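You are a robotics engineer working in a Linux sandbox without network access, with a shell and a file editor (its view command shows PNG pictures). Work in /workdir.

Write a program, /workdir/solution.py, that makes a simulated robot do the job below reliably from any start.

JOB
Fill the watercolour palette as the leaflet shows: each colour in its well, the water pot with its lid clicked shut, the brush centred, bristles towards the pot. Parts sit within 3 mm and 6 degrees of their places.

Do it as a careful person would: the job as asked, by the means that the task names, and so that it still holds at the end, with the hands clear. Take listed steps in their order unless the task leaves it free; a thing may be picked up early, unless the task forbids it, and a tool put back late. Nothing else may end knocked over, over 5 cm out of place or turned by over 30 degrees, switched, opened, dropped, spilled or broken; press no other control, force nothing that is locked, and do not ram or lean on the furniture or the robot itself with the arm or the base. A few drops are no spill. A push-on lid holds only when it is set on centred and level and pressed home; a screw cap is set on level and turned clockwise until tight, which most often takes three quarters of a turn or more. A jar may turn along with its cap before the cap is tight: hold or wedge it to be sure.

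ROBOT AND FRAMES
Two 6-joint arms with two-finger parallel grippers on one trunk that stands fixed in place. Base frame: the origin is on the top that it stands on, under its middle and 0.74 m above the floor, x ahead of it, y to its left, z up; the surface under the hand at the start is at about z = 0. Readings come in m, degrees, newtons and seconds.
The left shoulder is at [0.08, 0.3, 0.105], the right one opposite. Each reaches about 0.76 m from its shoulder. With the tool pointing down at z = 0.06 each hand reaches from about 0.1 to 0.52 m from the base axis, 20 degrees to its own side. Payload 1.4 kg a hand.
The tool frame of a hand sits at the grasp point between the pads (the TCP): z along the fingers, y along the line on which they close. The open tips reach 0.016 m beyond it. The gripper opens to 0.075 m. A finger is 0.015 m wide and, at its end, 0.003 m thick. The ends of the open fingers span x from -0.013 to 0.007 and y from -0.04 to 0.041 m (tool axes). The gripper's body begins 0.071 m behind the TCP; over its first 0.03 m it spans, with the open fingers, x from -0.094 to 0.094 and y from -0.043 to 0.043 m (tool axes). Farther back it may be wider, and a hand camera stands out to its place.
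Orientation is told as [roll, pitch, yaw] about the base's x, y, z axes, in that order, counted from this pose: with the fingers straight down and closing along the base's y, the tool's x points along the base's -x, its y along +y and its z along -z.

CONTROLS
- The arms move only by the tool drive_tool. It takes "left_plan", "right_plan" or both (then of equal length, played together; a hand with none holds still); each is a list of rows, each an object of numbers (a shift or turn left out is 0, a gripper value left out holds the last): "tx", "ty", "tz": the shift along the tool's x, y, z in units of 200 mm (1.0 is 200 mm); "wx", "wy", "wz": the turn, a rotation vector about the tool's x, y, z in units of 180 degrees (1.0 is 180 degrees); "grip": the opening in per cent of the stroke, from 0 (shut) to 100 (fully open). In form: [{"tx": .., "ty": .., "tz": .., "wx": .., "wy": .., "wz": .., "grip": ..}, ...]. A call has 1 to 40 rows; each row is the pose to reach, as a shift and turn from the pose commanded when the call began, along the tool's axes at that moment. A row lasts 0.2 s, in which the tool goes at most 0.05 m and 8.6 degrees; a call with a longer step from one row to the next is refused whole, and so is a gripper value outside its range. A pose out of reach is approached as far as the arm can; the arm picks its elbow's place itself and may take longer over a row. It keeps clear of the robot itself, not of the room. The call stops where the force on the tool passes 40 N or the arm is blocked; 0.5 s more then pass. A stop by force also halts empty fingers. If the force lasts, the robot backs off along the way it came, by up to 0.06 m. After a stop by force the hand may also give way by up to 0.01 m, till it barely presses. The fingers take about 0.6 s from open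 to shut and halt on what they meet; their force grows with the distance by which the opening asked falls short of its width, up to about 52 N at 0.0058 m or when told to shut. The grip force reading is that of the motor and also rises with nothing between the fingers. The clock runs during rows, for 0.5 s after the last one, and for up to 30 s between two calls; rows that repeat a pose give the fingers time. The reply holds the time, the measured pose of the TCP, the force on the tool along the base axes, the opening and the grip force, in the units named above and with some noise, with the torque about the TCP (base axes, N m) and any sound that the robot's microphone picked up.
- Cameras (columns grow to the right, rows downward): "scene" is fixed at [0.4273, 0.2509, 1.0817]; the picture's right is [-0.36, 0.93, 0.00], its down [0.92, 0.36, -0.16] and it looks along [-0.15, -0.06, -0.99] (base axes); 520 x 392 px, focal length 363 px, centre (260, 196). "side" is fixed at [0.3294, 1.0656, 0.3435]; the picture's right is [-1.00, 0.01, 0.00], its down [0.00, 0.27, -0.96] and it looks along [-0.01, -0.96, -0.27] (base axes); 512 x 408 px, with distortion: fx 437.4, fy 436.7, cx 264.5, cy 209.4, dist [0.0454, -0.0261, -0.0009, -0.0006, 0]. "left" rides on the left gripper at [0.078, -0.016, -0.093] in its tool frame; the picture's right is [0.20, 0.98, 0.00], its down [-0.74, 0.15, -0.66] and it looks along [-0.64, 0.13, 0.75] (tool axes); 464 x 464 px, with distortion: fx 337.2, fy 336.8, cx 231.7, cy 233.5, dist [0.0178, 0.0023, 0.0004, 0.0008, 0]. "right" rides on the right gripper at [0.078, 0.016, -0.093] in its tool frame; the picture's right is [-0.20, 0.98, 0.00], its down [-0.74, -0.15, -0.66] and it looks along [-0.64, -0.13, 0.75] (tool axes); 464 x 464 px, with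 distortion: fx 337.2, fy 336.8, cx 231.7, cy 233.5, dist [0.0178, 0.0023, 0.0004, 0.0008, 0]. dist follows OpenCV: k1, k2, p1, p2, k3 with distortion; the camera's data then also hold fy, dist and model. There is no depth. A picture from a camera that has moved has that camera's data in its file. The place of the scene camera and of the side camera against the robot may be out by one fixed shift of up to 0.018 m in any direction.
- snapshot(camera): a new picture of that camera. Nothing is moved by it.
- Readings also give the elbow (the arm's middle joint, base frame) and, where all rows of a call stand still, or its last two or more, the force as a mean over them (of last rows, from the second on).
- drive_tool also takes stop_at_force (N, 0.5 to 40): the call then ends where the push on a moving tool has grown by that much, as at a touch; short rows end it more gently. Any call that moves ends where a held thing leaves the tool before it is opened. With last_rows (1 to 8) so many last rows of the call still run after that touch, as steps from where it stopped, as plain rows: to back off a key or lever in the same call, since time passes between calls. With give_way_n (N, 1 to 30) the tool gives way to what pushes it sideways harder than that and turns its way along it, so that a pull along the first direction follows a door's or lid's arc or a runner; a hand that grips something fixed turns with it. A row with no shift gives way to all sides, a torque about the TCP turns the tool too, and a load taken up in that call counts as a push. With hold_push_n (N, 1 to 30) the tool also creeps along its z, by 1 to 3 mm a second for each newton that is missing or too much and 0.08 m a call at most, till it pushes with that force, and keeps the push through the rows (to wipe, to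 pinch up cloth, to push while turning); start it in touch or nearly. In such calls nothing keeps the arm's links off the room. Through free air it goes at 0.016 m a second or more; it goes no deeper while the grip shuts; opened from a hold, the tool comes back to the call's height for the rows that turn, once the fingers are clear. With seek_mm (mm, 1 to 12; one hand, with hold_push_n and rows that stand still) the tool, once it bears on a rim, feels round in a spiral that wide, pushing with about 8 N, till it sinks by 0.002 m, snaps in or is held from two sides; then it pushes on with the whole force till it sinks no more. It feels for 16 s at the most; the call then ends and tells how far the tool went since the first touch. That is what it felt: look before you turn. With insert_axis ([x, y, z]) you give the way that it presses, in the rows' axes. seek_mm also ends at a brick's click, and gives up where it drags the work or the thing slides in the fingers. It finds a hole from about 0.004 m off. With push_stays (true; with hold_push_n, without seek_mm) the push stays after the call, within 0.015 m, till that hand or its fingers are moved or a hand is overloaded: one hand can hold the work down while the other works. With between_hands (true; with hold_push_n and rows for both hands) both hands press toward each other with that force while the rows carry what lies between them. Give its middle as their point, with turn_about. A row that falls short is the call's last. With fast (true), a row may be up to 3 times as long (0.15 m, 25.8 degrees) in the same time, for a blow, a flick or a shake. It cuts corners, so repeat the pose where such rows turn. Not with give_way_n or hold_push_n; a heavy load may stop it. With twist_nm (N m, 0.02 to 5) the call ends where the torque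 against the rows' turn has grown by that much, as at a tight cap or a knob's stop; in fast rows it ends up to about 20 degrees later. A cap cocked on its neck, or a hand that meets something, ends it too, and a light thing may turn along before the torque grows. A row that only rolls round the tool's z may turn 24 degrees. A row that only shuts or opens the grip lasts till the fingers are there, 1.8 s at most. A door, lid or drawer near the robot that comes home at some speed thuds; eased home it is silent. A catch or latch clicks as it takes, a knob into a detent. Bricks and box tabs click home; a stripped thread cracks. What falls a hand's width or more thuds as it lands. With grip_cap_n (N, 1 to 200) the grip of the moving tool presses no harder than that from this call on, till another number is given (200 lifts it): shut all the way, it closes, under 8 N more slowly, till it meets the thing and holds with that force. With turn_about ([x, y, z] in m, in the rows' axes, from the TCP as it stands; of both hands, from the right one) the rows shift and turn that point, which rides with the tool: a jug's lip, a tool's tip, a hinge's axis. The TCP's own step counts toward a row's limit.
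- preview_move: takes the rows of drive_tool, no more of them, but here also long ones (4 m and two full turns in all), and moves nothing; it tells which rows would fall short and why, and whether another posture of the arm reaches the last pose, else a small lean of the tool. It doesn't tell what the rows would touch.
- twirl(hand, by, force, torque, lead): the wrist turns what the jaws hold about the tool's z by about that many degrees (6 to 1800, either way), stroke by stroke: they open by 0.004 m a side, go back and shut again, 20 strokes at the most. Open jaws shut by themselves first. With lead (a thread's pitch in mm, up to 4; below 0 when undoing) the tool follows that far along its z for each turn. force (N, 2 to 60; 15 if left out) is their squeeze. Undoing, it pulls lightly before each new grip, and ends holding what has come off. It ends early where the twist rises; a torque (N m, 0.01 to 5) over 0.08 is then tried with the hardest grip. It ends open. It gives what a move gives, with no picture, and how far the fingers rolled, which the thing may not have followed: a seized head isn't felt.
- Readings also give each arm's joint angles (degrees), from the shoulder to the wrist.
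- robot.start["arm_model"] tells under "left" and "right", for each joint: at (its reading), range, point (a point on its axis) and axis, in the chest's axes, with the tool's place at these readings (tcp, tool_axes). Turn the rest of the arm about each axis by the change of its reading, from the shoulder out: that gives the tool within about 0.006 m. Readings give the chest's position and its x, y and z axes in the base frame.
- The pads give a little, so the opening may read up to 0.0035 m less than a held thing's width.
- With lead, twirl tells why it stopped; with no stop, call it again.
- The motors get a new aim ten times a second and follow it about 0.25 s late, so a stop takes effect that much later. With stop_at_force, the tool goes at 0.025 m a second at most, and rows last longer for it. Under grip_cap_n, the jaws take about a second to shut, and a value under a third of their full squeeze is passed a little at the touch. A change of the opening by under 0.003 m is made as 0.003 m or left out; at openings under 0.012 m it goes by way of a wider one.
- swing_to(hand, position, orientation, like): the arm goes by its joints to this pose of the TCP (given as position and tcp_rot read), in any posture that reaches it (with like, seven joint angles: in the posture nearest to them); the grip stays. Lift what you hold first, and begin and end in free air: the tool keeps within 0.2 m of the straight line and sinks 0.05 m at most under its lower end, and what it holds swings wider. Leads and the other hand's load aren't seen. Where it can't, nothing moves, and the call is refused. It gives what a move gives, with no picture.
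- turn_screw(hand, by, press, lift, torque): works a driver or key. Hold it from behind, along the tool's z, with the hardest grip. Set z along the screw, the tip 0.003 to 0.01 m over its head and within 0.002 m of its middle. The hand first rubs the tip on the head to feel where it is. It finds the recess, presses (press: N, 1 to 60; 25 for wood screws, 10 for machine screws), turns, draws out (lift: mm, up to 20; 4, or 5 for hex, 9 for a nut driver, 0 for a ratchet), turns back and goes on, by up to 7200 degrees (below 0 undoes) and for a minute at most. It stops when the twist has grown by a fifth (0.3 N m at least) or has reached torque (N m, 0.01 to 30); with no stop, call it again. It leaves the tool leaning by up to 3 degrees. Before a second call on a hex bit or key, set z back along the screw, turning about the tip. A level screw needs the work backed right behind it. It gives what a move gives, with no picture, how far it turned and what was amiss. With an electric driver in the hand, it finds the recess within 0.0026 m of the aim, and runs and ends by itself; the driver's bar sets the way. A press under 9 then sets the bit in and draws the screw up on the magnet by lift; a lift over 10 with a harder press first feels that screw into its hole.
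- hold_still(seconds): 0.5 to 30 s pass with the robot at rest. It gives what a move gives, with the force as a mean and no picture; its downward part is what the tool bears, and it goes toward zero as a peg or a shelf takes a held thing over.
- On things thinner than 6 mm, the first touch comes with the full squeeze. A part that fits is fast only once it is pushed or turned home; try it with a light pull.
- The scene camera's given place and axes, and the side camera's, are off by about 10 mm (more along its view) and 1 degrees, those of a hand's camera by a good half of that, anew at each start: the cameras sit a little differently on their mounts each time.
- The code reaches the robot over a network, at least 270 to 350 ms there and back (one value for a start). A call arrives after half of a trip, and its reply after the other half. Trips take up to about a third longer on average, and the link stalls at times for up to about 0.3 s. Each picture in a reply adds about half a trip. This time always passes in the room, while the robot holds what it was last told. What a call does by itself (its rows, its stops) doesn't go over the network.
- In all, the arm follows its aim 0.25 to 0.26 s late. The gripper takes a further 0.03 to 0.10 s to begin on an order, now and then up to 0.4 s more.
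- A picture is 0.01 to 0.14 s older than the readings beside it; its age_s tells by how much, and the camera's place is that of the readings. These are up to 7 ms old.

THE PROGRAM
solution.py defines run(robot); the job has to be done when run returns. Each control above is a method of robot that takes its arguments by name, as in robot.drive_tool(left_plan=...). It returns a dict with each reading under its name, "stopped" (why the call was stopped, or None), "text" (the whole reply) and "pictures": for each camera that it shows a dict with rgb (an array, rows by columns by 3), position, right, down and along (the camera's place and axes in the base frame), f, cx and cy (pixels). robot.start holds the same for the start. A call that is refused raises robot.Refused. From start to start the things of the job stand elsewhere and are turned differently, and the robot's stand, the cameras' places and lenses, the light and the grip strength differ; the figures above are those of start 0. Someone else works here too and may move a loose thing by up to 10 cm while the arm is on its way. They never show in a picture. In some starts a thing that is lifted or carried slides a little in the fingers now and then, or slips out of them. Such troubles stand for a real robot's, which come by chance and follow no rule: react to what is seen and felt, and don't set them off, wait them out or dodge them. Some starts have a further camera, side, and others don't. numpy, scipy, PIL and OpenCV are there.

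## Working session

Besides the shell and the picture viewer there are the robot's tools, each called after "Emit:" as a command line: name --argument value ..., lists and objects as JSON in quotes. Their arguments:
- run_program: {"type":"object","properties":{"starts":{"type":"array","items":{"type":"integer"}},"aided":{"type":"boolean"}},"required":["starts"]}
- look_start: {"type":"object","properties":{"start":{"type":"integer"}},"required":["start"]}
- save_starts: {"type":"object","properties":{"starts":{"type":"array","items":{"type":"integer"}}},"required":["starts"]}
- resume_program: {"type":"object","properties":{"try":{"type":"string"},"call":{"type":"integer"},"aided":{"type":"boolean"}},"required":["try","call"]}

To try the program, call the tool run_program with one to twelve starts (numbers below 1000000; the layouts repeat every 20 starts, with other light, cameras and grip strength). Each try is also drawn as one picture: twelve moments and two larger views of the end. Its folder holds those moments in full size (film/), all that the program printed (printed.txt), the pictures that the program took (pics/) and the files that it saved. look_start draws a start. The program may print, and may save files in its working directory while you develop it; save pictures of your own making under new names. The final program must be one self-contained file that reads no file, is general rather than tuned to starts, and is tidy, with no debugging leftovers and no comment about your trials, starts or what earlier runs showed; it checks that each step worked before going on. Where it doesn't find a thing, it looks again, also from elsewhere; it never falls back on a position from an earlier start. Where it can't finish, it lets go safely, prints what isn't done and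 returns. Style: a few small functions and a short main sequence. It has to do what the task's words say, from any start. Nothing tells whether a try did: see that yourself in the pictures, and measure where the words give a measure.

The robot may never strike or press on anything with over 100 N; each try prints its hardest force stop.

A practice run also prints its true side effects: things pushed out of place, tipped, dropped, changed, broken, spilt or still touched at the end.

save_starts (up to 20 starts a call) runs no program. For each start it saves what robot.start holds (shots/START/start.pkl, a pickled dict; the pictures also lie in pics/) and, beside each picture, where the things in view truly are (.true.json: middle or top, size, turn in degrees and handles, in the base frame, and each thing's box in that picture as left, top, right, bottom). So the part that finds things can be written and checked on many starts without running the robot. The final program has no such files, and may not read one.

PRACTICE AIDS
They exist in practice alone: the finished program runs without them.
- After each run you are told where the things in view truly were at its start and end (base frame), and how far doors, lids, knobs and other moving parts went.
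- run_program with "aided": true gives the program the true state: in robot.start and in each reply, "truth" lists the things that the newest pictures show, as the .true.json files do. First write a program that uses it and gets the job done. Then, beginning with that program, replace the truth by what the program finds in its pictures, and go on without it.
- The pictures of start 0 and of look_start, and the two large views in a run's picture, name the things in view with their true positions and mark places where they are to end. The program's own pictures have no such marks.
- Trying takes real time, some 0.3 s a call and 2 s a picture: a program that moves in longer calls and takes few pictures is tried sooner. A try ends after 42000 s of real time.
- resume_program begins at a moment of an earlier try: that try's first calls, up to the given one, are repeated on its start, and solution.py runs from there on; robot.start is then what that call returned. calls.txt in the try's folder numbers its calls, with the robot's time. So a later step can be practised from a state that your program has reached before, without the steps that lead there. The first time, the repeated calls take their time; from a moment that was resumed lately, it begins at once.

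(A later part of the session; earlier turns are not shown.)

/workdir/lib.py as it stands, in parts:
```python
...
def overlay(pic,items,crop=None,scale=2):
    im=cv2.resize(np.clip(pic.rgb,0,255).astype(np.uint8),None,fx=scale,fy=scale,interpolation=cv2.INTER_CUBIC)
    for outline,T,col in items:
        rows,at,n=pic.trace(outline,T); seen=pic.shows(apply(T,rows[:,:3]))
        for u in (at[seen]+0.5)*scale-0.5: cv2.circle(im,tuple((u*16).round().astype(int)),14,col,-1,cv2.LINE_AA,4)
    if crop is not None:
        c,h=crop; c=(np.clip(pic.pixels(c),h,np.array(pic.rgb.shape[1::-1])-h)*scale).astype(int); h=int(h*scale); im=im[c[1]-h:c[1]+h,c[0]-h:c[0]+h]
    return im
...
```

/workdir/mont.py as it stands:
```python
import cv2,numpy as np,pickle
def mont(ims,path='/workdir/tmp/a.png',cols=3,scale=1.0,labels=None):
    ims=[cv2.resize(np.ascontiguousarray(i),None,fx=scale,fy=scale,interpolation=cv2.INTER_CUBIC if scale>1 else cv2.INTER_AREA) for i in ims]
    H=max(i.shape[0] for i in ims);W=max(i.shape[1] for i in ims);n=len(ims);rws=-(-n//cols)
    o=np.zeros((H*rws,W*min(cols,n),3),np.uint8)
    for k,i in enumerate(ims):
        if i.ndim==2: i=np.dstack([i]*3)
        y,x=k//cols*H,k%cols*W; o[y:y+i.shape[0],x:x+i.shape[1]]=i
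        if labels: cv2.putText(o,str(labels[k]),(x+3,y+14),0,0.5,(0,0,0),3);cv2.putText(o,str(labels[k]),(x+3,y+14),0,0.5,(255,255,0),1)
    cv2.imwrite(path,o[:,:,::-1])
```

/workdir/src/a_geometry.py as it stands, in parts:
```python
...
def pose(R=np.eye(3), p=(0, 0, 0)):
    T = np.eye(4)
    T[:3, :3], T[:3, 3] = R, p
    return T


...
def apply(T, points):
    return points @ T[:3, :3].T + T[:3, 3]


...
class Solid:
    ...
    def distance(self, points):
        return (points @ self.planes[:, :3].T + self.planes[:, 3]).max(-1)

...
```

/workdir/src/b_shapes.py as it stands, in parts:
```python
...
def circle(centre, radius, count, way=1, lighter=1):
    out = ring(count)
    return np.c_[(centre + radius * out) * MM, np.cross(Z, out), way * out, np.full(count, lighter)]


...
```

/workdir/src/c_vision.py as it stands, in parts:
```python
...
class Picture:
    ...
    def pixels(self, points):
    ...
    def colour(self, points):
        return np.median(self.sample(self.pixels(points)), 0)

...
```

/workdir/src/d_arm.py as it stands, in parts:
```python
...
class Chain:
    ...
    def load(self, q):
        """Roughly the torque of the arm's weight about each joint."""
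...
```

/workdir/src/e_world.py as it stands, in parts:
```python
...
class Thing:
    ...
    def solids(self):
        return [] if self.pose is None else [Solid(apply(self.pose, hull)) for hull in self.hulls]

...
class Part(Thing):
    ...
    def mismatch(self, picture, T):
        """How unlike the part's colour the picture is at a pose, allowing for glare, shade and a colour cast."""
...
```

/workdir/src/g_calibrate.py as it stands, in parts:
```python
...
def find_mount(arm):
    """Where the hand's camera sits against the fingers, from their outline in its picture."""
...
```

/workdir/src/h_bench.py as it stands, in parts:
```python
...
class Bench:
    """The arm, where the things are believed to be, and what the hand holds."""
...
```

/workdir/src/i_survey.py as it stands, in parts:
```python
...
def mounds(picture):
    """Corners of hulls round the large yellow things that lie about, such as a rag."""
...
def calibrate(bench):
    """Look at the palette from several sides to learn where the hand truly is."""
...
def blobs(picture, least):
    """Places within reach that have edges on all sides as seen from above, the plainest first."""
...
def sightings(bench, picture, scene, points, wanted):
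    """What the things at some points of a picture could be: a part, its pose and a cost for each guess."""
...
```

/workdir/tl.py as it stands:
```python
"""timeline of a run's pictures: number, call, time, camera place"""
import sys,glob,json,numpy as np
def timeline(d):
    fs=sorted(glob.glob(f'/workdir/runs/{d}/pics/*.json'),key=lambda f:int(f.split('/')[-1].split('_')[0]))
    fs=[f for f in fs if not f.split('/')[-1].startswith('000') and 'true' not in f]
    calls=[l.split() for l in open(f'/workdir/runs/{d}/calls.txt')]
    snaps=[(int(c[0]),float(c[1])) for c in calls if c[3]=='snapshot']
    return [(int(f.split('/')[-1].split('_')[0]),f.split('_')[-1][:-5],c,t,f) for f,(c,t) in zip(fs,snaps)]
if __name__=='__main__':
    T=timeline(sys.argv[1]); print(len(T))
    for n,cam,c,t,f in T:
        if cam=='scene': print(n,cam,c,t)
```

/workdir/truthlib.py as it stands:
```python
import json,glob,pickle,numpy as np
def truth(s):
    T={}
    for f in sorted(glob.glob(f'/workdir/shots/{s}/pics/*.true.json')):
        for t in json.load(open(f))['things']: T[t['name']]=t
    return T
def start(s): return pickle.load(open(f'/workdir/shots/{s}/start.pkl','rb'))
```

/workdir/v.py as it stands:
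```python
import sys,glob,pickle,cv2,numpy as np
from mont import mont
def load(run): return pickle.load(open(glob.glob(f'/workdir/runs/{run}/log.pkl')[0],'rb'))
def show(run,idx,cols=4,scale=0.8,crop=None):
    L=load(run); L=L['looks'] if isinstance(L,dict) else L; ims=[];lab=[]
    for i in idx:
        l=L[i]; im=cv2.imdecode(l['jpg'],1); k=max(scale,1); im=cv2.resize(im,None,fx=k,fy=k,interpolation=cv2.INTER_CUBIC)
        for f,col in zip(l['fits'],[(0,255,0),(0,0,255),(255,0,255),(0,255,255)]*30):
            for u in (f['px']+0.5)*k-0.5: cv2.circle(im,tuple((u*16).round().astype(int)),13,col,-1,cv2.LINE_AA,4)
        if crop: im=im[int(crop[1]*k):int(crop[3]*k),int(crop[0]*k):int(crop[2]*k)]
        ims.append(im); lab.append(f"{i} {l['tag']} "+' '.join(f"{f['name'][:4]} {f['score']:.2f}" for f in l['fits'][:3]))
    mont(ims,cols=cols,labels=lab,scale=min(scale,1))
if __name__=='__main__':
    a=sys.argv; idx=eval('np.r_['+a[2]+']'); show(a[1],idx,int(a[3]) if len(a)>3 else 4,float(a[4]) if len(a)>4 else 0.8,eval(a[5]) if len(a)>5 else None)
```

View /workdir/tmp/b.png

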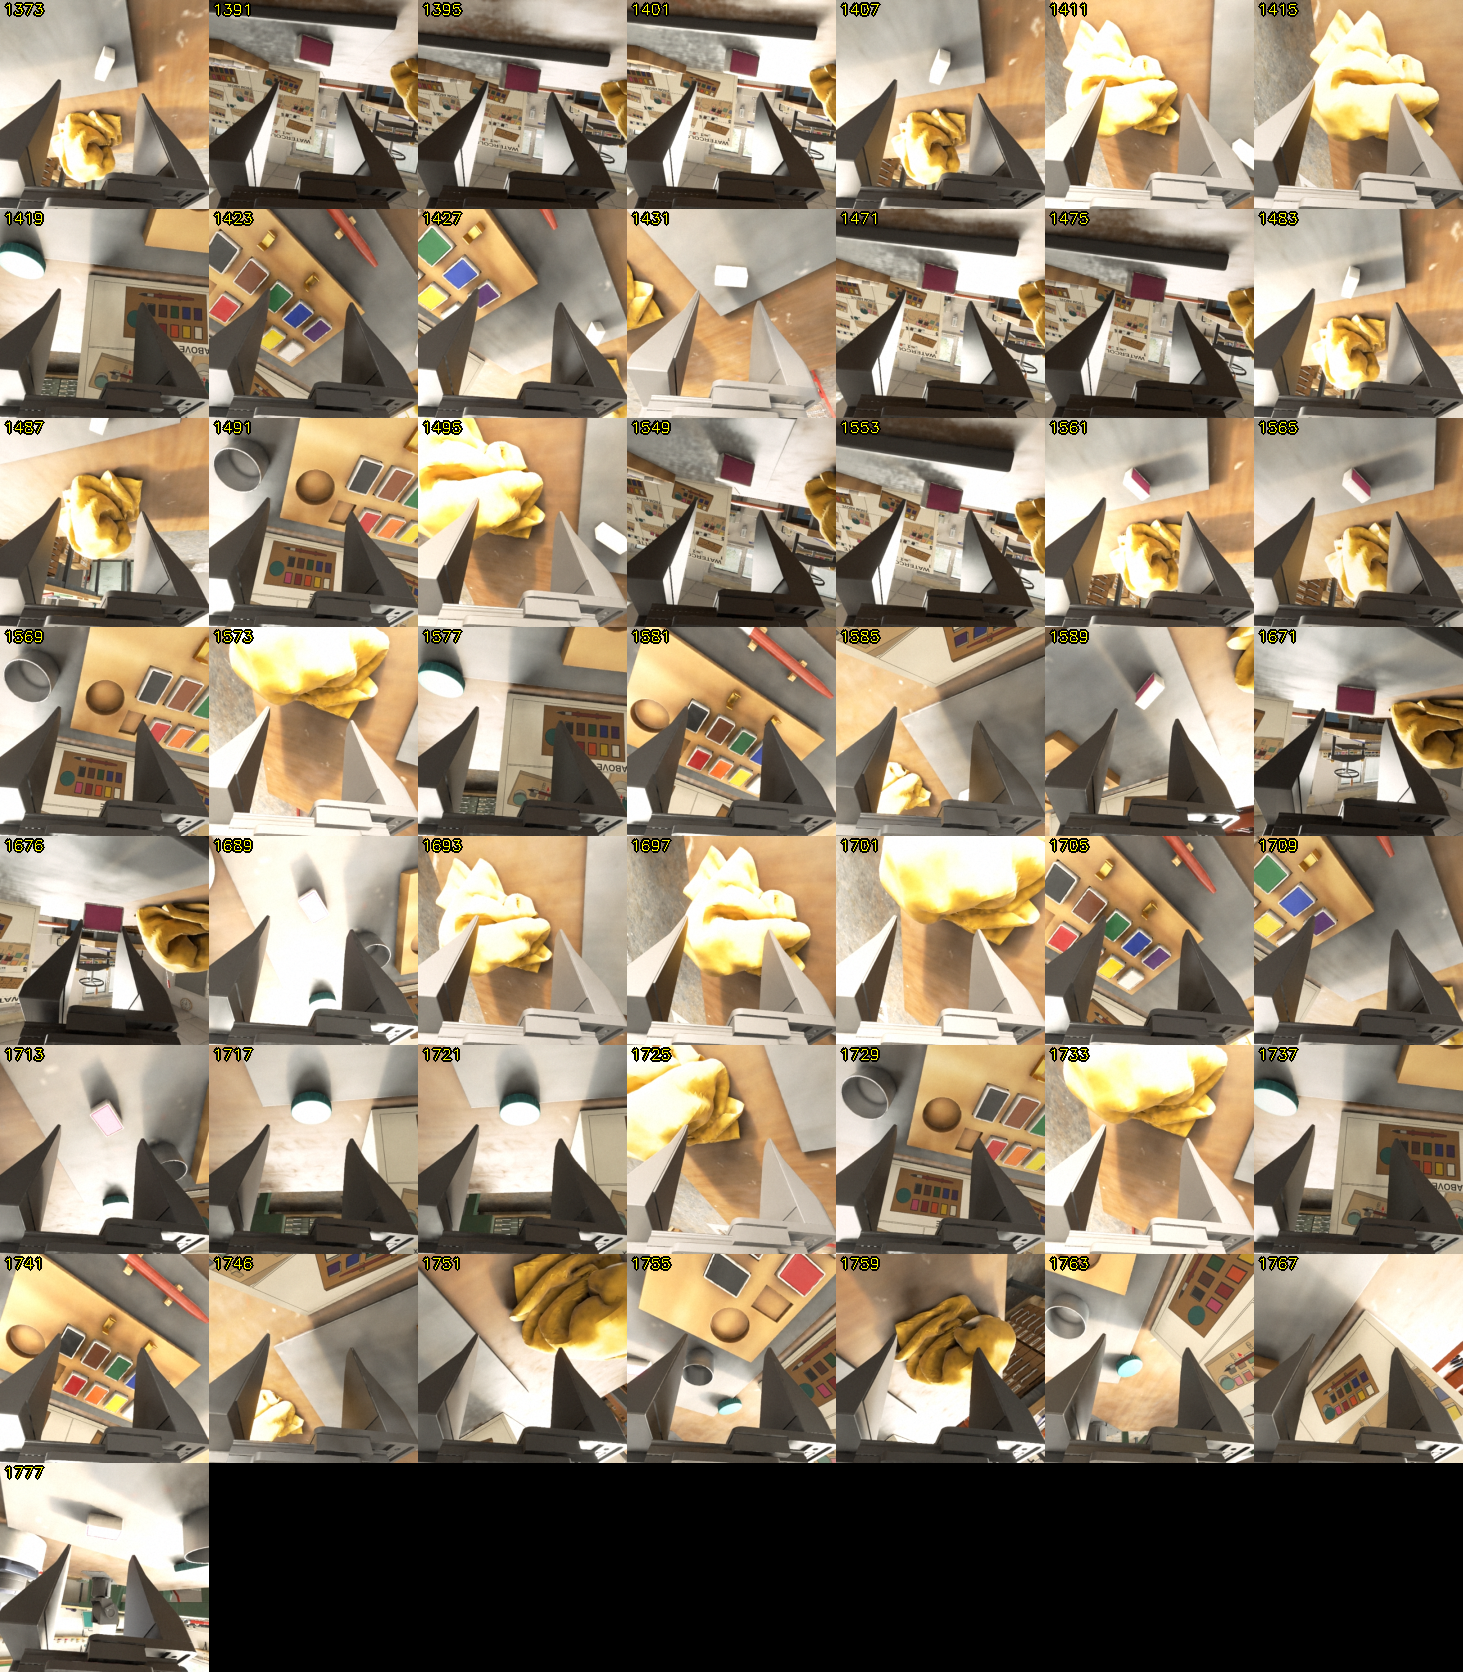

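View /workdir/tmp/a.png

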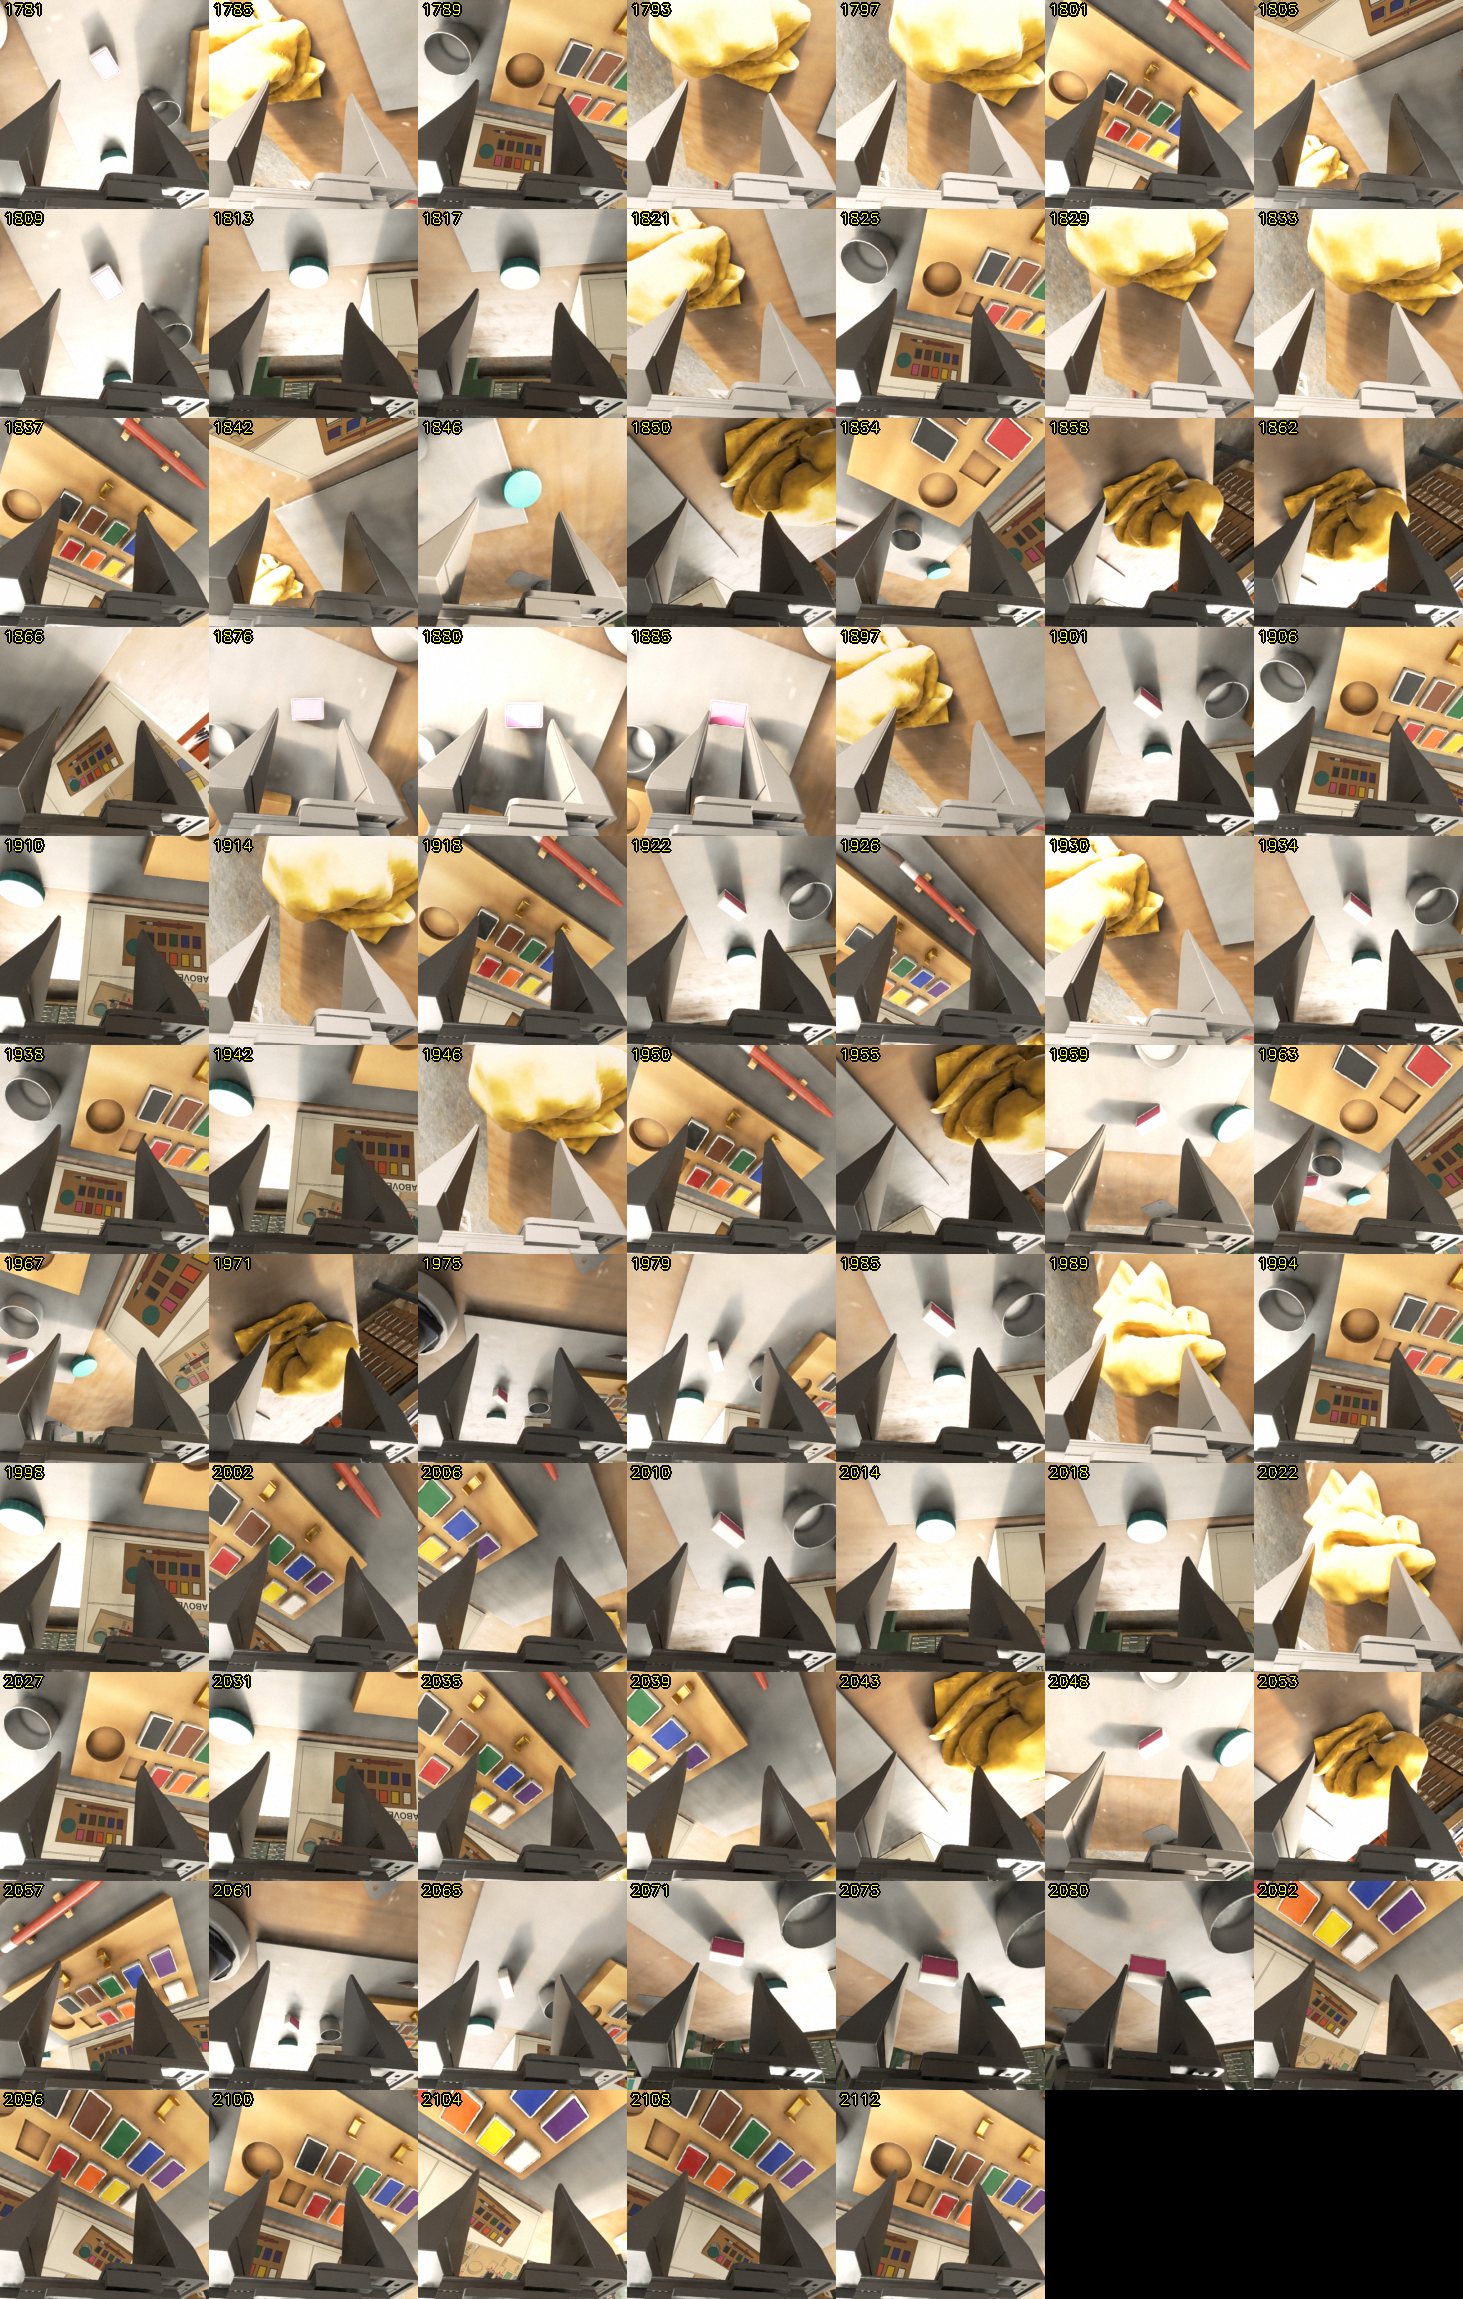

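Emit:
save_starts --starts '[110]'

```text
shots/110: start.pkl, pics/000_scene.true.json, pics/000_right.true.json, pics/000_left.true.json, pics/000_side.true.json
```

```bash
cd /workdir; cat x8.py; echo ----; cat x12.py; echo ----; cat lib.py | head -30; echo ---; cat s.py | head -30; ls runs/*/log.pkl | wc -l; du -sh runs; nproc; free -g | head -2; grep -n '# dev$' src/*.py | cut -c1-220
```

```text
import builtins, traceback
LINES=[]
def print(*a):
    s=' '.join(str(x) for x in a); LINES.append(s)
_run,_fit_in=run,fit_in
BENCH=[]
def fit_in(bench, part):
    BENCH[:]=[bench]
    _fit_in(bench, part)
    try: e=true_error(part)
    except KeyError: e=''
    print('==', part.name, part.done, 't', bench.arm.reply['t'], 'cpu', round(time.process_time()), e)
def run(robot):
    try: _run(Spy(robot))
    except Exception: print(traceback.format_exc())
    finally:
        dump(); open('log.txt','w').write('\n'.join(LINES)+'\n')
        builtins.print('\n'.join([l for l in LINES if not l.startswith(('   ','==','take','way in','home?','press','calib','palette','board','leaflet','offsets','stock','colours'))][-6:])[:700])
----
# practice only: turn a pale pan over on purpose, then let the program right it and put it in
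import builtins, traceback
LINES=[]; SAB=[True]
def print(*a):
    s=' '.join(str(x) for x in a); LINES.append(s)
_check_face=check_face
def check_face(pan,pictures):
    if not SAB[0]:
        print('face check: up',pan.pose[2,:3].round(1),'true tilt',TRUTH.get(true_name(pan.name),{}).get('tilt'),'look',len(LOG)-1)
        _check_face(pan,pictures)
def run(robot):
    try:
        bench=Bench(Spy(robot)); raise_arms(bench); get_ready(bench); take_stock(bench)
        seed=int(robot.start['left_position'][1]*1e4); part=bench.parts[WHICH]; half=seed%3==0
        if not works(bench.check_loose,part, bench.view(part.pose[:3, 3], part.distance, 0, opening=55 * MM)): take_stock(bench)
        F=part.flips[1]; part.pose=part.pose@F; m=part.mismatch
        part.outline=tub_outline; part.mismatch=lambda picture,T: min(m(picture,T),m(picture,T@F))
        for k in range(6):
            works(take,bench,part,0); works(empty_hand,bench)
            if part.pose is None: take_stock(bench)
            print('tipped',part.name,part.pose[2,:3].round(2))
            if part.pose[2,2]>0.8 or (half and abs(part.pose[2,2])<0.4): break
        del part.outline, part.mismatch
        part.lose(); bench.unsure=True; SAB[0]=False; print('--- sabotage over', bench.arm.reply['t'])
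        fit_in(bench,part); print('== done',part.done,bench.arm.reply['t'])
        bench.view(apply(bench.palette.pose,part.place[:3,3]),0.15); print('true tilt',TRUTH.get(true_name(part.name),{}).get('tilt'))
    except Exception: print(traceback.format_exc())
    finally:
        dump(); open('log.txt','w').write('\n'.join(LINES)+'\n')
        builtins.print('\n'.join([l for l in LINES if l.startswith(('face','tipped','---','==','true','attempt','take:','set_down','Trace','  File'))])[:900])
WHICH=1
----
import glob,pickle,sys,time
from truthlib import *
from mont import mont
for f in sorted(glob.glob('/workdir/src/[a-y]_*.py')): exec(compile(open(f).read(),f,'exec'))
np.set_printoptions(precision=2,suppress=True,linewidth=170)
class FakeRobot:
    def __init__(s,n): s.start=start(n)
def overlay(pic,items,crop=None,scale=2):
    im=cv2.resize(np.clip(pic.rgb,0,255).astype(np.uint8),None,fx=scale,fy=scale,interpolation=cv2.INTER_CUBIC)
    for outline,T,col in items:
        rows,at,n=pic.trace(outline,T); seen=pic.shows(apply(T,rows[:,:3]))
        for u in (at[seen]+0.5)*scale-0.5: cv2.circle(im,tuple((u*16).round().astype(int)),14,col,-1,cv2.LINE_AA,4)
    if crop is not None:
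        c,h=crop; c=(np.clip(pic.pixels(c),h,np.array(pic.rgb.shape[1::-1])-h)*scale).astype(int); h=int(h*scale); im=im[c[1]-h:c[1]+h,c[0]-h:c[0]+h]
    return im
def pic_of(l):
    p=Picture.__new__(Picture); p.rgb=l['rgb'].astype(np.float32); p.focal=l['focal']; p.centre=l['centre']; p.distortion=np.array(l['distortion']); p.pose=l['pose']
    p.blockers=[]; p.hand=[Solid(apply(l['tool'],h)) for h in hand_hulls(l['opening'])]; return p
def mmdeg(v): return v*np.repeat([1000,57.296],3)
from v import load
def pic(l):
    d=dict(l); d['rgb']=cv2.GaussianBlur(cv2.imdecode(l['jpg'],1).astype(np.float32),(0,0),0.7); return pic_of(d)
PARTS={p.name:p for p in all_parts()}
---
import sys,glob,re,itertools
for d in sorted(glob.glob(f'/workdir/runs/{sys.argv[1]}_start*'),key=lambda d:int(d.split('start')[1])):
    L=open(d+'/log.txt').read().split('\n'); out=[]; look=0
    for l in L:
        m=re.match(r'   #(\d+)',l)
        if m: look=m.group(1)
        if re.match(r'(\w+: |Traceback|Not done|The pal)',l): out.append((re.sub(r'\(left hand\)|; the commanded.*|attempt: (the )?| \(the readings.*','',l)[:70],look))
    print(d.split('/')[-1], ' | '.join(f"{k} #{g[0][1]}"+(f' x{len(g)}' if len(g)>1 else '') for k,g in ((k,list(g)) for k,g in itertools.groupby(out,key=lambda x:x[0]))))
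101
15G	runs
2
               total        used        free      shared  buff/cache   available
Mem:               3           0           3           0           0           3
src/g_calibrate.py:13:    print('offsets mount', score)  # dev
src/h_bench.py:88:        print('   mismatch', round(part.mismatch(picture, T), 1))  # dev
src/i_survey.py:28:        print('palette', score)  # dev
src/i_survey.py:44:        print(thing.name, score)  # dev
src/i_survey.py:68:        print('calibration view', score)  # dev
src/i_survey.py:75:    print('offsets', np.degrees(arm.offsets), error)  # dev
src/i_survey.py:213:    print('stock', {part.name: round(float(cost), 1) for part, cost in search.costs.items()})  # dev
src/j_plan.py:134:    print('take', part.name, round(cost, 1), plan)  # dev
src/k_handle.py:24:    print('   rests', np.round([100 * fit[1] for fit in fits]), picture.fit(tub, pan.pose, np.ones(6))[1])  # dev
src/k_handle.py:35:    print('groove', round(facing, 2), np.round([100 * score for _, score in fits]), np.round(depths, 1))  # dev
src/k_handle.py:107:    print('   height', round(height / MM, 1))  # dev
src/k_handle.py:144:    print('home?', part.name, (between(home, part.pose) / np.repeat([MM, DEG], 3)).round(1))  # dev
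src/k_handle.py:154:    print('home? centred', between(home, T)[0] / MM)  # dev
src/k_handle.py:185:        print('press', force, arm.reply['left_ft_force'], arm.heard)  # dev
src/k_handle.py:205:    print('way in', round(cost, 1))  # dev
src/k_handle.py:242:    print('colours', np.diag(costs).round(1))  # dev
```

```bash
cd /workdir; cat > off.py <<'E'
"""offline replay of a non-dev run's pictures"""
from lib import *
import json
from tl import timeline
import builtins
QUIET=[True]
def print(*a,**k):
    if not QUIET[0]: builtins.print(*a,**k)
say=builtins.print
class Replay:
    def __init__(s,d):
        s.d=d; s.T={n:(cam,c,t,f) for n,cam,c,t,f in timeline(d)}; s.order=sorted(s.T)
        s.start=pickle.load(open(f'/workdir/shots/{d.split("start")[1]}/start.pkl','rb')); s.n=None
        s.bench=b=Bench(s); arm=b.arm; arm.reply=dict(arm.reply)
        s.n=s.order[0]; arm.mount=find_mount(arm)
        scenes=[n for n in s.order if s.T[n][0]=='scene']
        s.overview(scenes[0]); seen=b.palette.pose
        it=iter([n for n in s.order if n>scenes[0]])
        b.view=lambda *a,**k: s.look(next(it))
        calibrate(b); b.correction=b.palette.pose@inv(seen); del b.view
    def data(s,n):
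        f=s.T[n][3]; d=json.load(open(f)); d['rgb']=cv2.imread(f[:-4]+'png')[...,::-1].copy(); return d
    def snapshot(s,camera): return dict(pictures={camera:s.data(s.n)})
    def look(s,n,opening=0.075):
        s.n=n; s.bench.arm.reply['left_opening']=opening; return s.bench.arm.look()
    def overview(s,n):
        s.n=n; s.bench.travel=lambda *a,**k: None
        return overview(s.bench)
    def lefts(s,a,b): return [n for n in s.order if a<=n<=b and s.T[n][0]=='left']
E
sed -i 's/^for f in sorted(glob.glob(.\/workdir\/src.*$/for f in sorted(glob.glob("\/workdir\/src\/[a-y]_*.py")): exec(compile("".join(l if not l.rstrip().endswith("# dev") else l[:len(l)-len(l.lstrip())]+"pass\\n" for l in open(f)),f,"exec"))/' lib.py; sed -n 4p lib.py
cat > t72.py <<'E'
from off import *
r=Replay('029_start110'); b=r.bench
say('palette',b.palette.pose[:3,3],np.degrees(b.arm.offsets))
ims=[]
for n in (27,309,1685):
    sc=r.overview(n); board,=b.board.solids()
    hints=[p for p in blobs(sc,10) if board.distance(p)<0.25][:30]
    im=cv2.resize(sc.rgb.clip(0,255).astype(np.uint8),None,fx=1.3,fy=1.3)
    for i,p in enumerate(hints):
        u=(sc.pixels(p)*1.3).astype(int); d=min([c.distance(p) for c in b.clutter],default=1)
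        cv2.circle(im,tuple(u),3,(255,0,0) if d<0 else (0,0,255),-1); cv2.putText(im,str(i),tuple(u+4),0,0.4,(0,0,0),1)
    for c in mounds(sc):
        cv2.polylines(im,[(sc.pixels(c[:len(c)//2])*1.3).astype(int)],True,(0,255,0))
    ims.append(im)
mont(ims[1:],cols=2)
E
time python3 t72.py
```

```text
for f in sorted(glob.glob("/workdir/src/[a-y]_*.py")): exec(compile("".join(l if not l.rstrip().endswith("# dev") else l[:len(l)-len(l.lstrip())]+"pass\n" for l in open(f)),f,"exec"))
palette [0.37 0.17 0.03] [ 0.   -0.23  0.11  0.13  0.52 -2.95]
real	0m9.407s
user	0m11.074s
sys	0m0.464s
```

View /workdir/tmp/a.png

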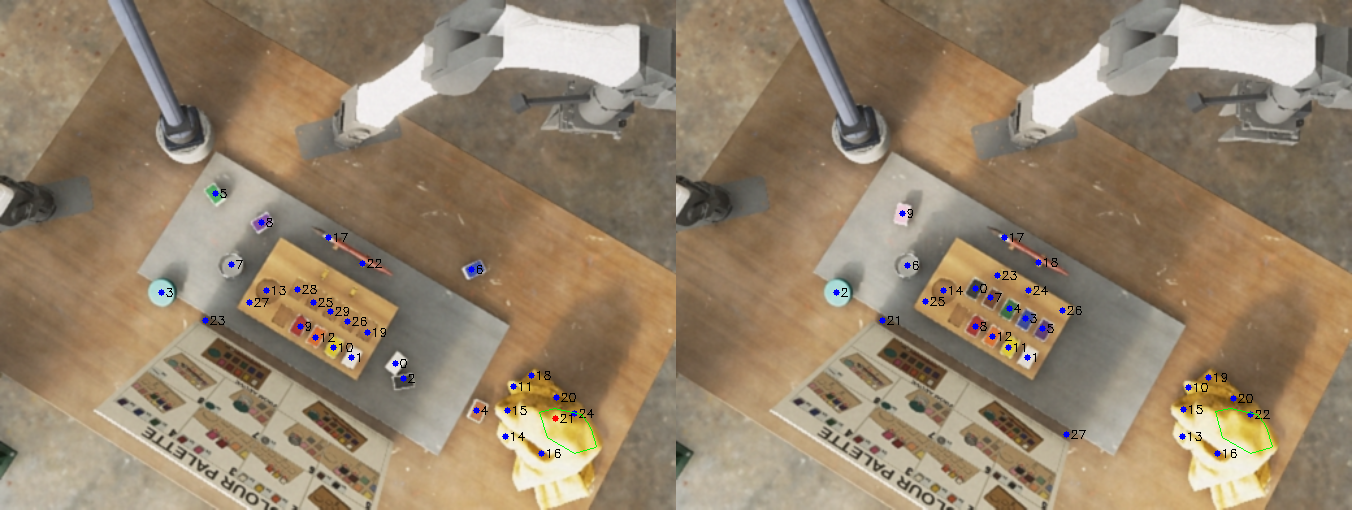

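```bash
cd /workdir; cat > t73.py <<'E'
from off import *
r=Replay('029_start110'); b=r.bench; P={p.name.split()[0]:p for p in b.parts}
def report(sn,ns,part,near,ims):
    sc=r.overview(sn)
    for n in ns:
        p=r.look(n); p.blockers=sc.blockers
        pts=[q for q in [near]+blobs(p,14) if norm(q-near)<0.04]
        f=sorted(sightings(b,p,sc,pts,[part]),key=lambda s:s[2])
        if not f: say(n,'nothing'); ims.append(overlay(p,[],(near,50),2.2)); continue
        T=f[0][1]; F=T@part.flips[-1]
        fit=p.fit(part,T,np.ones(6))[1]
        say(n,'cost %.1f'%f[0][2],'at',(T[:3,3]*1000).round(),'up',T[2,:3],'fit %.2f'%fit,'mm hand %.1f/%.1f scene %.1f/%.1f'%(part.mismatch(p,T),part.mismatch(p,F),part.mismatch(sc,T),part.mismatch(sc,F)),p.colour(apply(T if T[2,2]>0 else F,part.face)).round(),sc.colour(apply(T if T[2,2]>0 else F,part.face)).round())
        ims.append(overlay(p,[(part.outline,T,(0,200,0))],(near,50),2.2)); L.append(n)
ims=[];L=[]
report(309,[311,313,324,337,349],P['pink'],np.array([.52,.265,.02]),ims)
report(1371,[1373,1375],P['pink'],np.array([.54,.38,.02]),ims)
report(1403,[1405,1407,1431],P['pink'],np.array([.54,.38,.02]),ims)
report(1559,[1561,1565,1589],P['pink'],np.array([.52,.37,.02]),ims)
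report(1685,[1687,1689,1713],P['pink'],np.array([.15,.0,.02]),ims)
report(1779,[1781,1809],P['pink'],np.array([.15,.0,.02]),ims)
report(1893,[1895,1901,1922,1959],P['pink'],np.array([.15,.0,.02]),ims)
report(243,[245,247],P['orange'],np.array([.184,-.006,.016]),ims)
report(1685,[1717],P['lid'],np.array([.278,-.105,.013]),ims)
mont(ims,cols=7)
E
time python3 t73.py
```

```text
311 cost 12.3 at [505. 283.   9.] up [-1.   -0.06 -0.03] fit 0.56 mm hand 1.4/8.2 scene 1.1/1.5 [254. 245. 233.] [228. 224. 216.]
313 cost 12.2 at [500. 280.  15.] up [ 0.02 -0.01 -1.  ] fit 0.80 mm hand 1.6/7.8 scene 1.6/3.6 [254. 247. 234.] [227. 223. 215.]
324 cost 10.0 at [501. 281.  19.] up [-0.91 -0.16  0.39] fit 0.71 mm hand 0.1/7.2 scene 2.8/1.4 [255. 255. 254.] [231. 226. 219.]
337 cost 11.9 at [508. 282.   7.] up [-0.99 -0.06  0.13] fit 0.64 mm hand 1.4/7.9 scene 2.2/1.4 [255. 252. 239.] [124. 119. 110.]
349 cost 11.7 at [503. 282.  12.] up [-1.   -0.01 -0.02] fit 0.66 mm hand 1.7/8.5 scene 1.5/1.5 [233. 223. 210.] [228. 224. 216.]
1373 nothing
1375 nothing
1405 nothing
1407 nothing
1431 nothing
1561 nothing
1565 nothing
1589 cost 12.7 at [519. 408.  20.] up [ 1.   -0.02  0.05] fit 0.46 mm hand 4.0/8.0 scene 1.4/1.1 [151.  70.  89.] [159. 155. 146.]
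1687 nothing
1689 nothing
1713 nothing
1781 nothing
1809 nothing
1895 nothing
1901 nothing
1922 nothing
1959 nothing
245 cost 7.8 at [177.  -3.  23.] up [0.03 0.01 1.  ] fit 0.75 mm hand 4.1/3.3 scene 1.1/5.5 [254. 246. 209.] [239. 204. 161.]
247 cost 8.1 at [179.  -4.  24.] up [-0.04 -0.04  1.  ] fit 0.68 mm hand 3.2/3.5 scene 1.2/5.5 [255. 254. 210.] [238. 204. 161.]
1717 cost 10.1 at [ 273. -106.   15.] up [0.19 0.22 0.96] fit 0.63 mm hand 3.2/3.2 scene 1.4/1.4 [255. 255. 255.] [176. 220. 216.]
real	0m29.176s
user	0m30.420s
sys	0m0.580s
```

View /workdir/tmp/a.png

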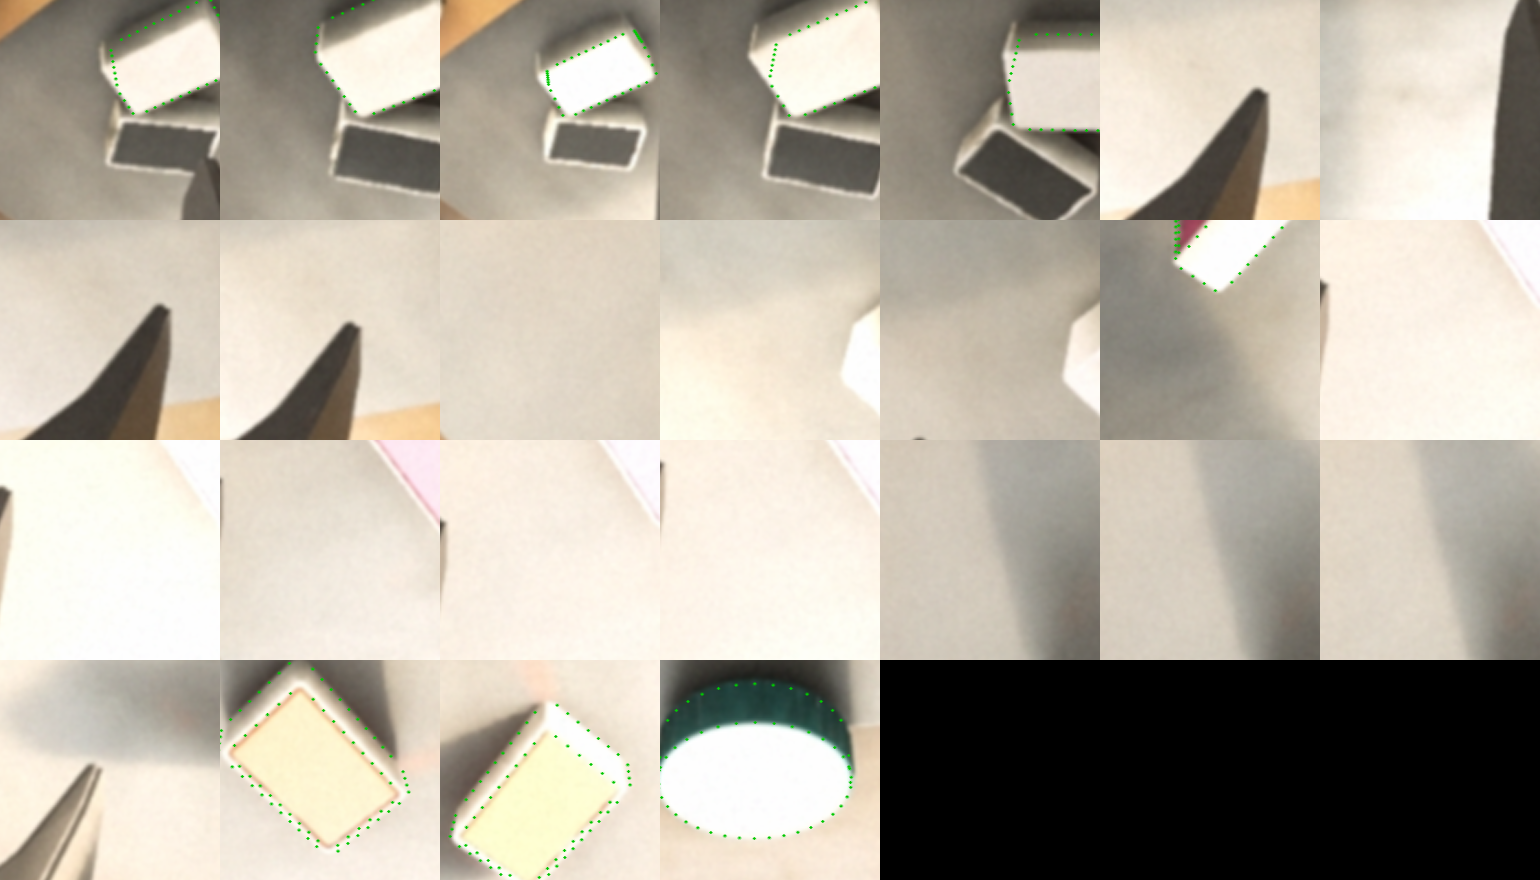

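```bash
cd /workdir; cat > t73.py <<'E'
from off import *
r=Replay('029_start110'); b=r.bench; P={p.name.split()[0]:p for p in b.parts}
def report(sn,ns,part,near,ims):
    sc=r.overview(sn); near=min(blobs(sc,10)[:20],key=lambda p:norm(p-near))
    for n in ns:
        p=r.look(n); p.blockers=sc.blockers
        pts=[q for q in [near]+blobs(p,14) if norm(q-near)<0.04]
        f=sorted(sightings(b,p,sc,pts,[part]),key=lambda s:s[2])
        if not f: say(n,'nothing'); ims.append(overlay(p,[],(near,60),1.7)); continue
        T=f[0][1]; F=T@part.flips[-1]
        fit=p.fit(part,T,np.ones(6))[1]
        say(n,'cost %.1f'%f[0][2],'at',(T[:3,3]*1000).round(),'up',T[2,:3],'fit %.2f'%fit,'mm hand %.1f/%.1f scene %.1f/%.1f'%(part.mismatch(p,T),part.mismatch(p,F),part.mismatch(sc,T),part.mismatch(sc,F)),p.colour(apply(T if T[2,2]>0 else F,part.face)).round(),sc.colour(apply(T if T[2,2]>0 else F,part.face)).round())
        ims.append(overlay(p,[(part.outline,T,(0,200,0))],(near,60),1.7)); L.append(n)
ims=[];L=[]
report(1371,[1373,1375],P['pink'],np.array([.52,.41,.02]),ims)
report(1403,[1405,1407,1431],P['pink'],np.array([.52,.41,.02]),ims)
report(1559,[1561,1565,1589],P['pink'],np.array([.52,.41,.02]),ims)
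report(1685,[1687,1689,1713],P['pink'],np.array([.17,.02,.02]),ims)
report(1779,[1781,1809],P['pink'],np.array([.17,.02,.02]),ims)
report(1893,[1895,1901,1922,1959],P['pink'],np.array([.17,.02,.02]),ims)
report(1983,[1985,2010,2048,2065],P['pink'],np.array([.17,.02,.02]),ims)
mont(ims,cols=7)
E
time python3 t73.py
```

```text
1373 cost 7.4 at [470. 433.  18.] up [-1.   -0.01 -0.02] fit 0.77 mm hand 0.4/8.1 scene 0.5/2.7 [255. 255. 254.] [244. 240. 238.]
1375 cost 11.5 at [470. 432.  19.] up [ 1.   -0.01  0.06] fit 0.56 mm hand 4.2/8.2 scene 0.7/1.2 [157.  69.  89.] [212. 207. 198.]
1405 cost 8.0 at [484. 427.  23.] up [ 1.   -0.06  0.  ] fit 0.76 mm hand 0.8/0.4 scene 0.5/2.7 [253. 244. 233.] [201. 197. 187.]
1407 cost 8.0 at [485. 426.  22.] up [ 1.   -0.02 -0.  ] fit 0.76 mm hand 0.5/0.1 scene 0.8/2.7 [255. 254. 253.] [240. 237. 232.]
1431 cost 4.7 at [488. 428.  21.] up [-1.    0.01 -0.  ] fit 0.92 mm hand 0.1/7.7 scene 0.5/2.7 [254. 254. 254.] [240. 237. 236.]
1561 cost 13.4 at [518. 408.  19.] up [1.   0.02 0.07] fit 0.48 mm hand 4.1/8.6 scene 1.6/1.2 [179.  77. 102.] [140. 135. 125.]
1565 cost 12.3 at [519. 407.  18.] up [1.   0.01 0.05] fit 0.57 mm hand 4.2/8.3 scene 0.6/0.7 [147.  63.  83.] [183. 177. 167.]
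1589 cost 12.7 at [519. 408.  20.] up [ 1.   -0.02  0.05] fit 0.46 mm hand 4.0/8.0 scene 1.4/1.1 [151.  70.  89.] [159. 155. 146.]
1687 cost 10.0 at [151.  47.  17.] up [-0.07  0.99  0.08] fit 0.64 mm hand 0.1/0.7 scene 1.6/2.8 [255. 253. 255.] [241. 202. 217.]
1689 cost 12.3 at [156.  52.  40.] up [0.02 1.   0.05] fit 0.57 mm hand 0.1/1.1 scene 2.9/2.8 [255. 255. 255.] [240. 204. 218.]
1713 cost 14.4 at [158.  44.  24.] up [-0.07  0.29  0.96] fit 0.53 mm hand 6.5/1.4 scene 1.6/2.8 [254. 234. 243.] [240. 202. 218.]
1781 cost 10.7 at [151.  47.  17.] up [-0.07  0.99  0.07] fit 0.60 mm hand 0.2/0.8 scene 1.7/2.8 [254. 251. 254.] [239. 201. 215.]
1809 cost 11.4 at [153.  53.  44.] up [0.09 0.99 0.05] fit 0.58 mm hand 0.1/1.1 scene 2.5/2.5 [254. 253. 254.] [235. 207. 215.]
1895 cost 16.4 at [202. -28.  20.] up [ 1.   -0.07  0.04] fit 0.38 mm hand 4.2/7.8 scene 2.9/2.7 [133.  64.  77.] [195. 184. 182.]
1901 cost 18.5 at [199. -26.  28.] up [-1.   -0.01 -0.01] fit 0.52 mm hand 4.8/7.9 scene 3.6/4.9 [255. 255. 253.] [234. 231. 226.]
1922 cost 15.3 at [200. -25.  28.] up [-1.   -0.01 -0.02] fit 0.51 mm hand 4.5/7.9 scene 0.4/1.0 [254. 254. 254.] [238. 235. 231.]
1959 cost 14.5 at [200. -27.  27.] up [ 1.   -0.01  0.03] fit 0.49 mm hand 4.2/8.2 scene 2.7/2.8 [184.  88. 106.] [207. 186. 186.]
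1985 cost 16.3 at [201. -28.  22.] up [ 1.   -0.07  0.04] fit 0.36 mm hand 4.2/7.9 scene 2.9/2.2 [146.  69.  84.] [209. 199. 193.]
2010 cost 16.3 at [201. -28.  21.] up [ 1.   -0.06  0.03] fit 0.40 mm hand 4.4/7.9 scene 2.8/1.9 [136.  65.  77.] [215. 206. 200.]
2048 cost 15.2 at [202. -26.  27.] up [ 1.   -0.01  0.02] fit 0.51 mm hand 4.3/8.2 scene 3.8/4.2 [178.  84. 102.] [163. 150. 144.]
2065 cost 9.8 at [200. -27.  26.] up [0.98 0.2  0.05] fit 0.63 mm hand 0.4/1.7 scene 0.8/0.6 [255. 253. 247.] [222. 220. 214.]
real	0m29.448s
user	0m30.347s
sys	0m0.636s
```

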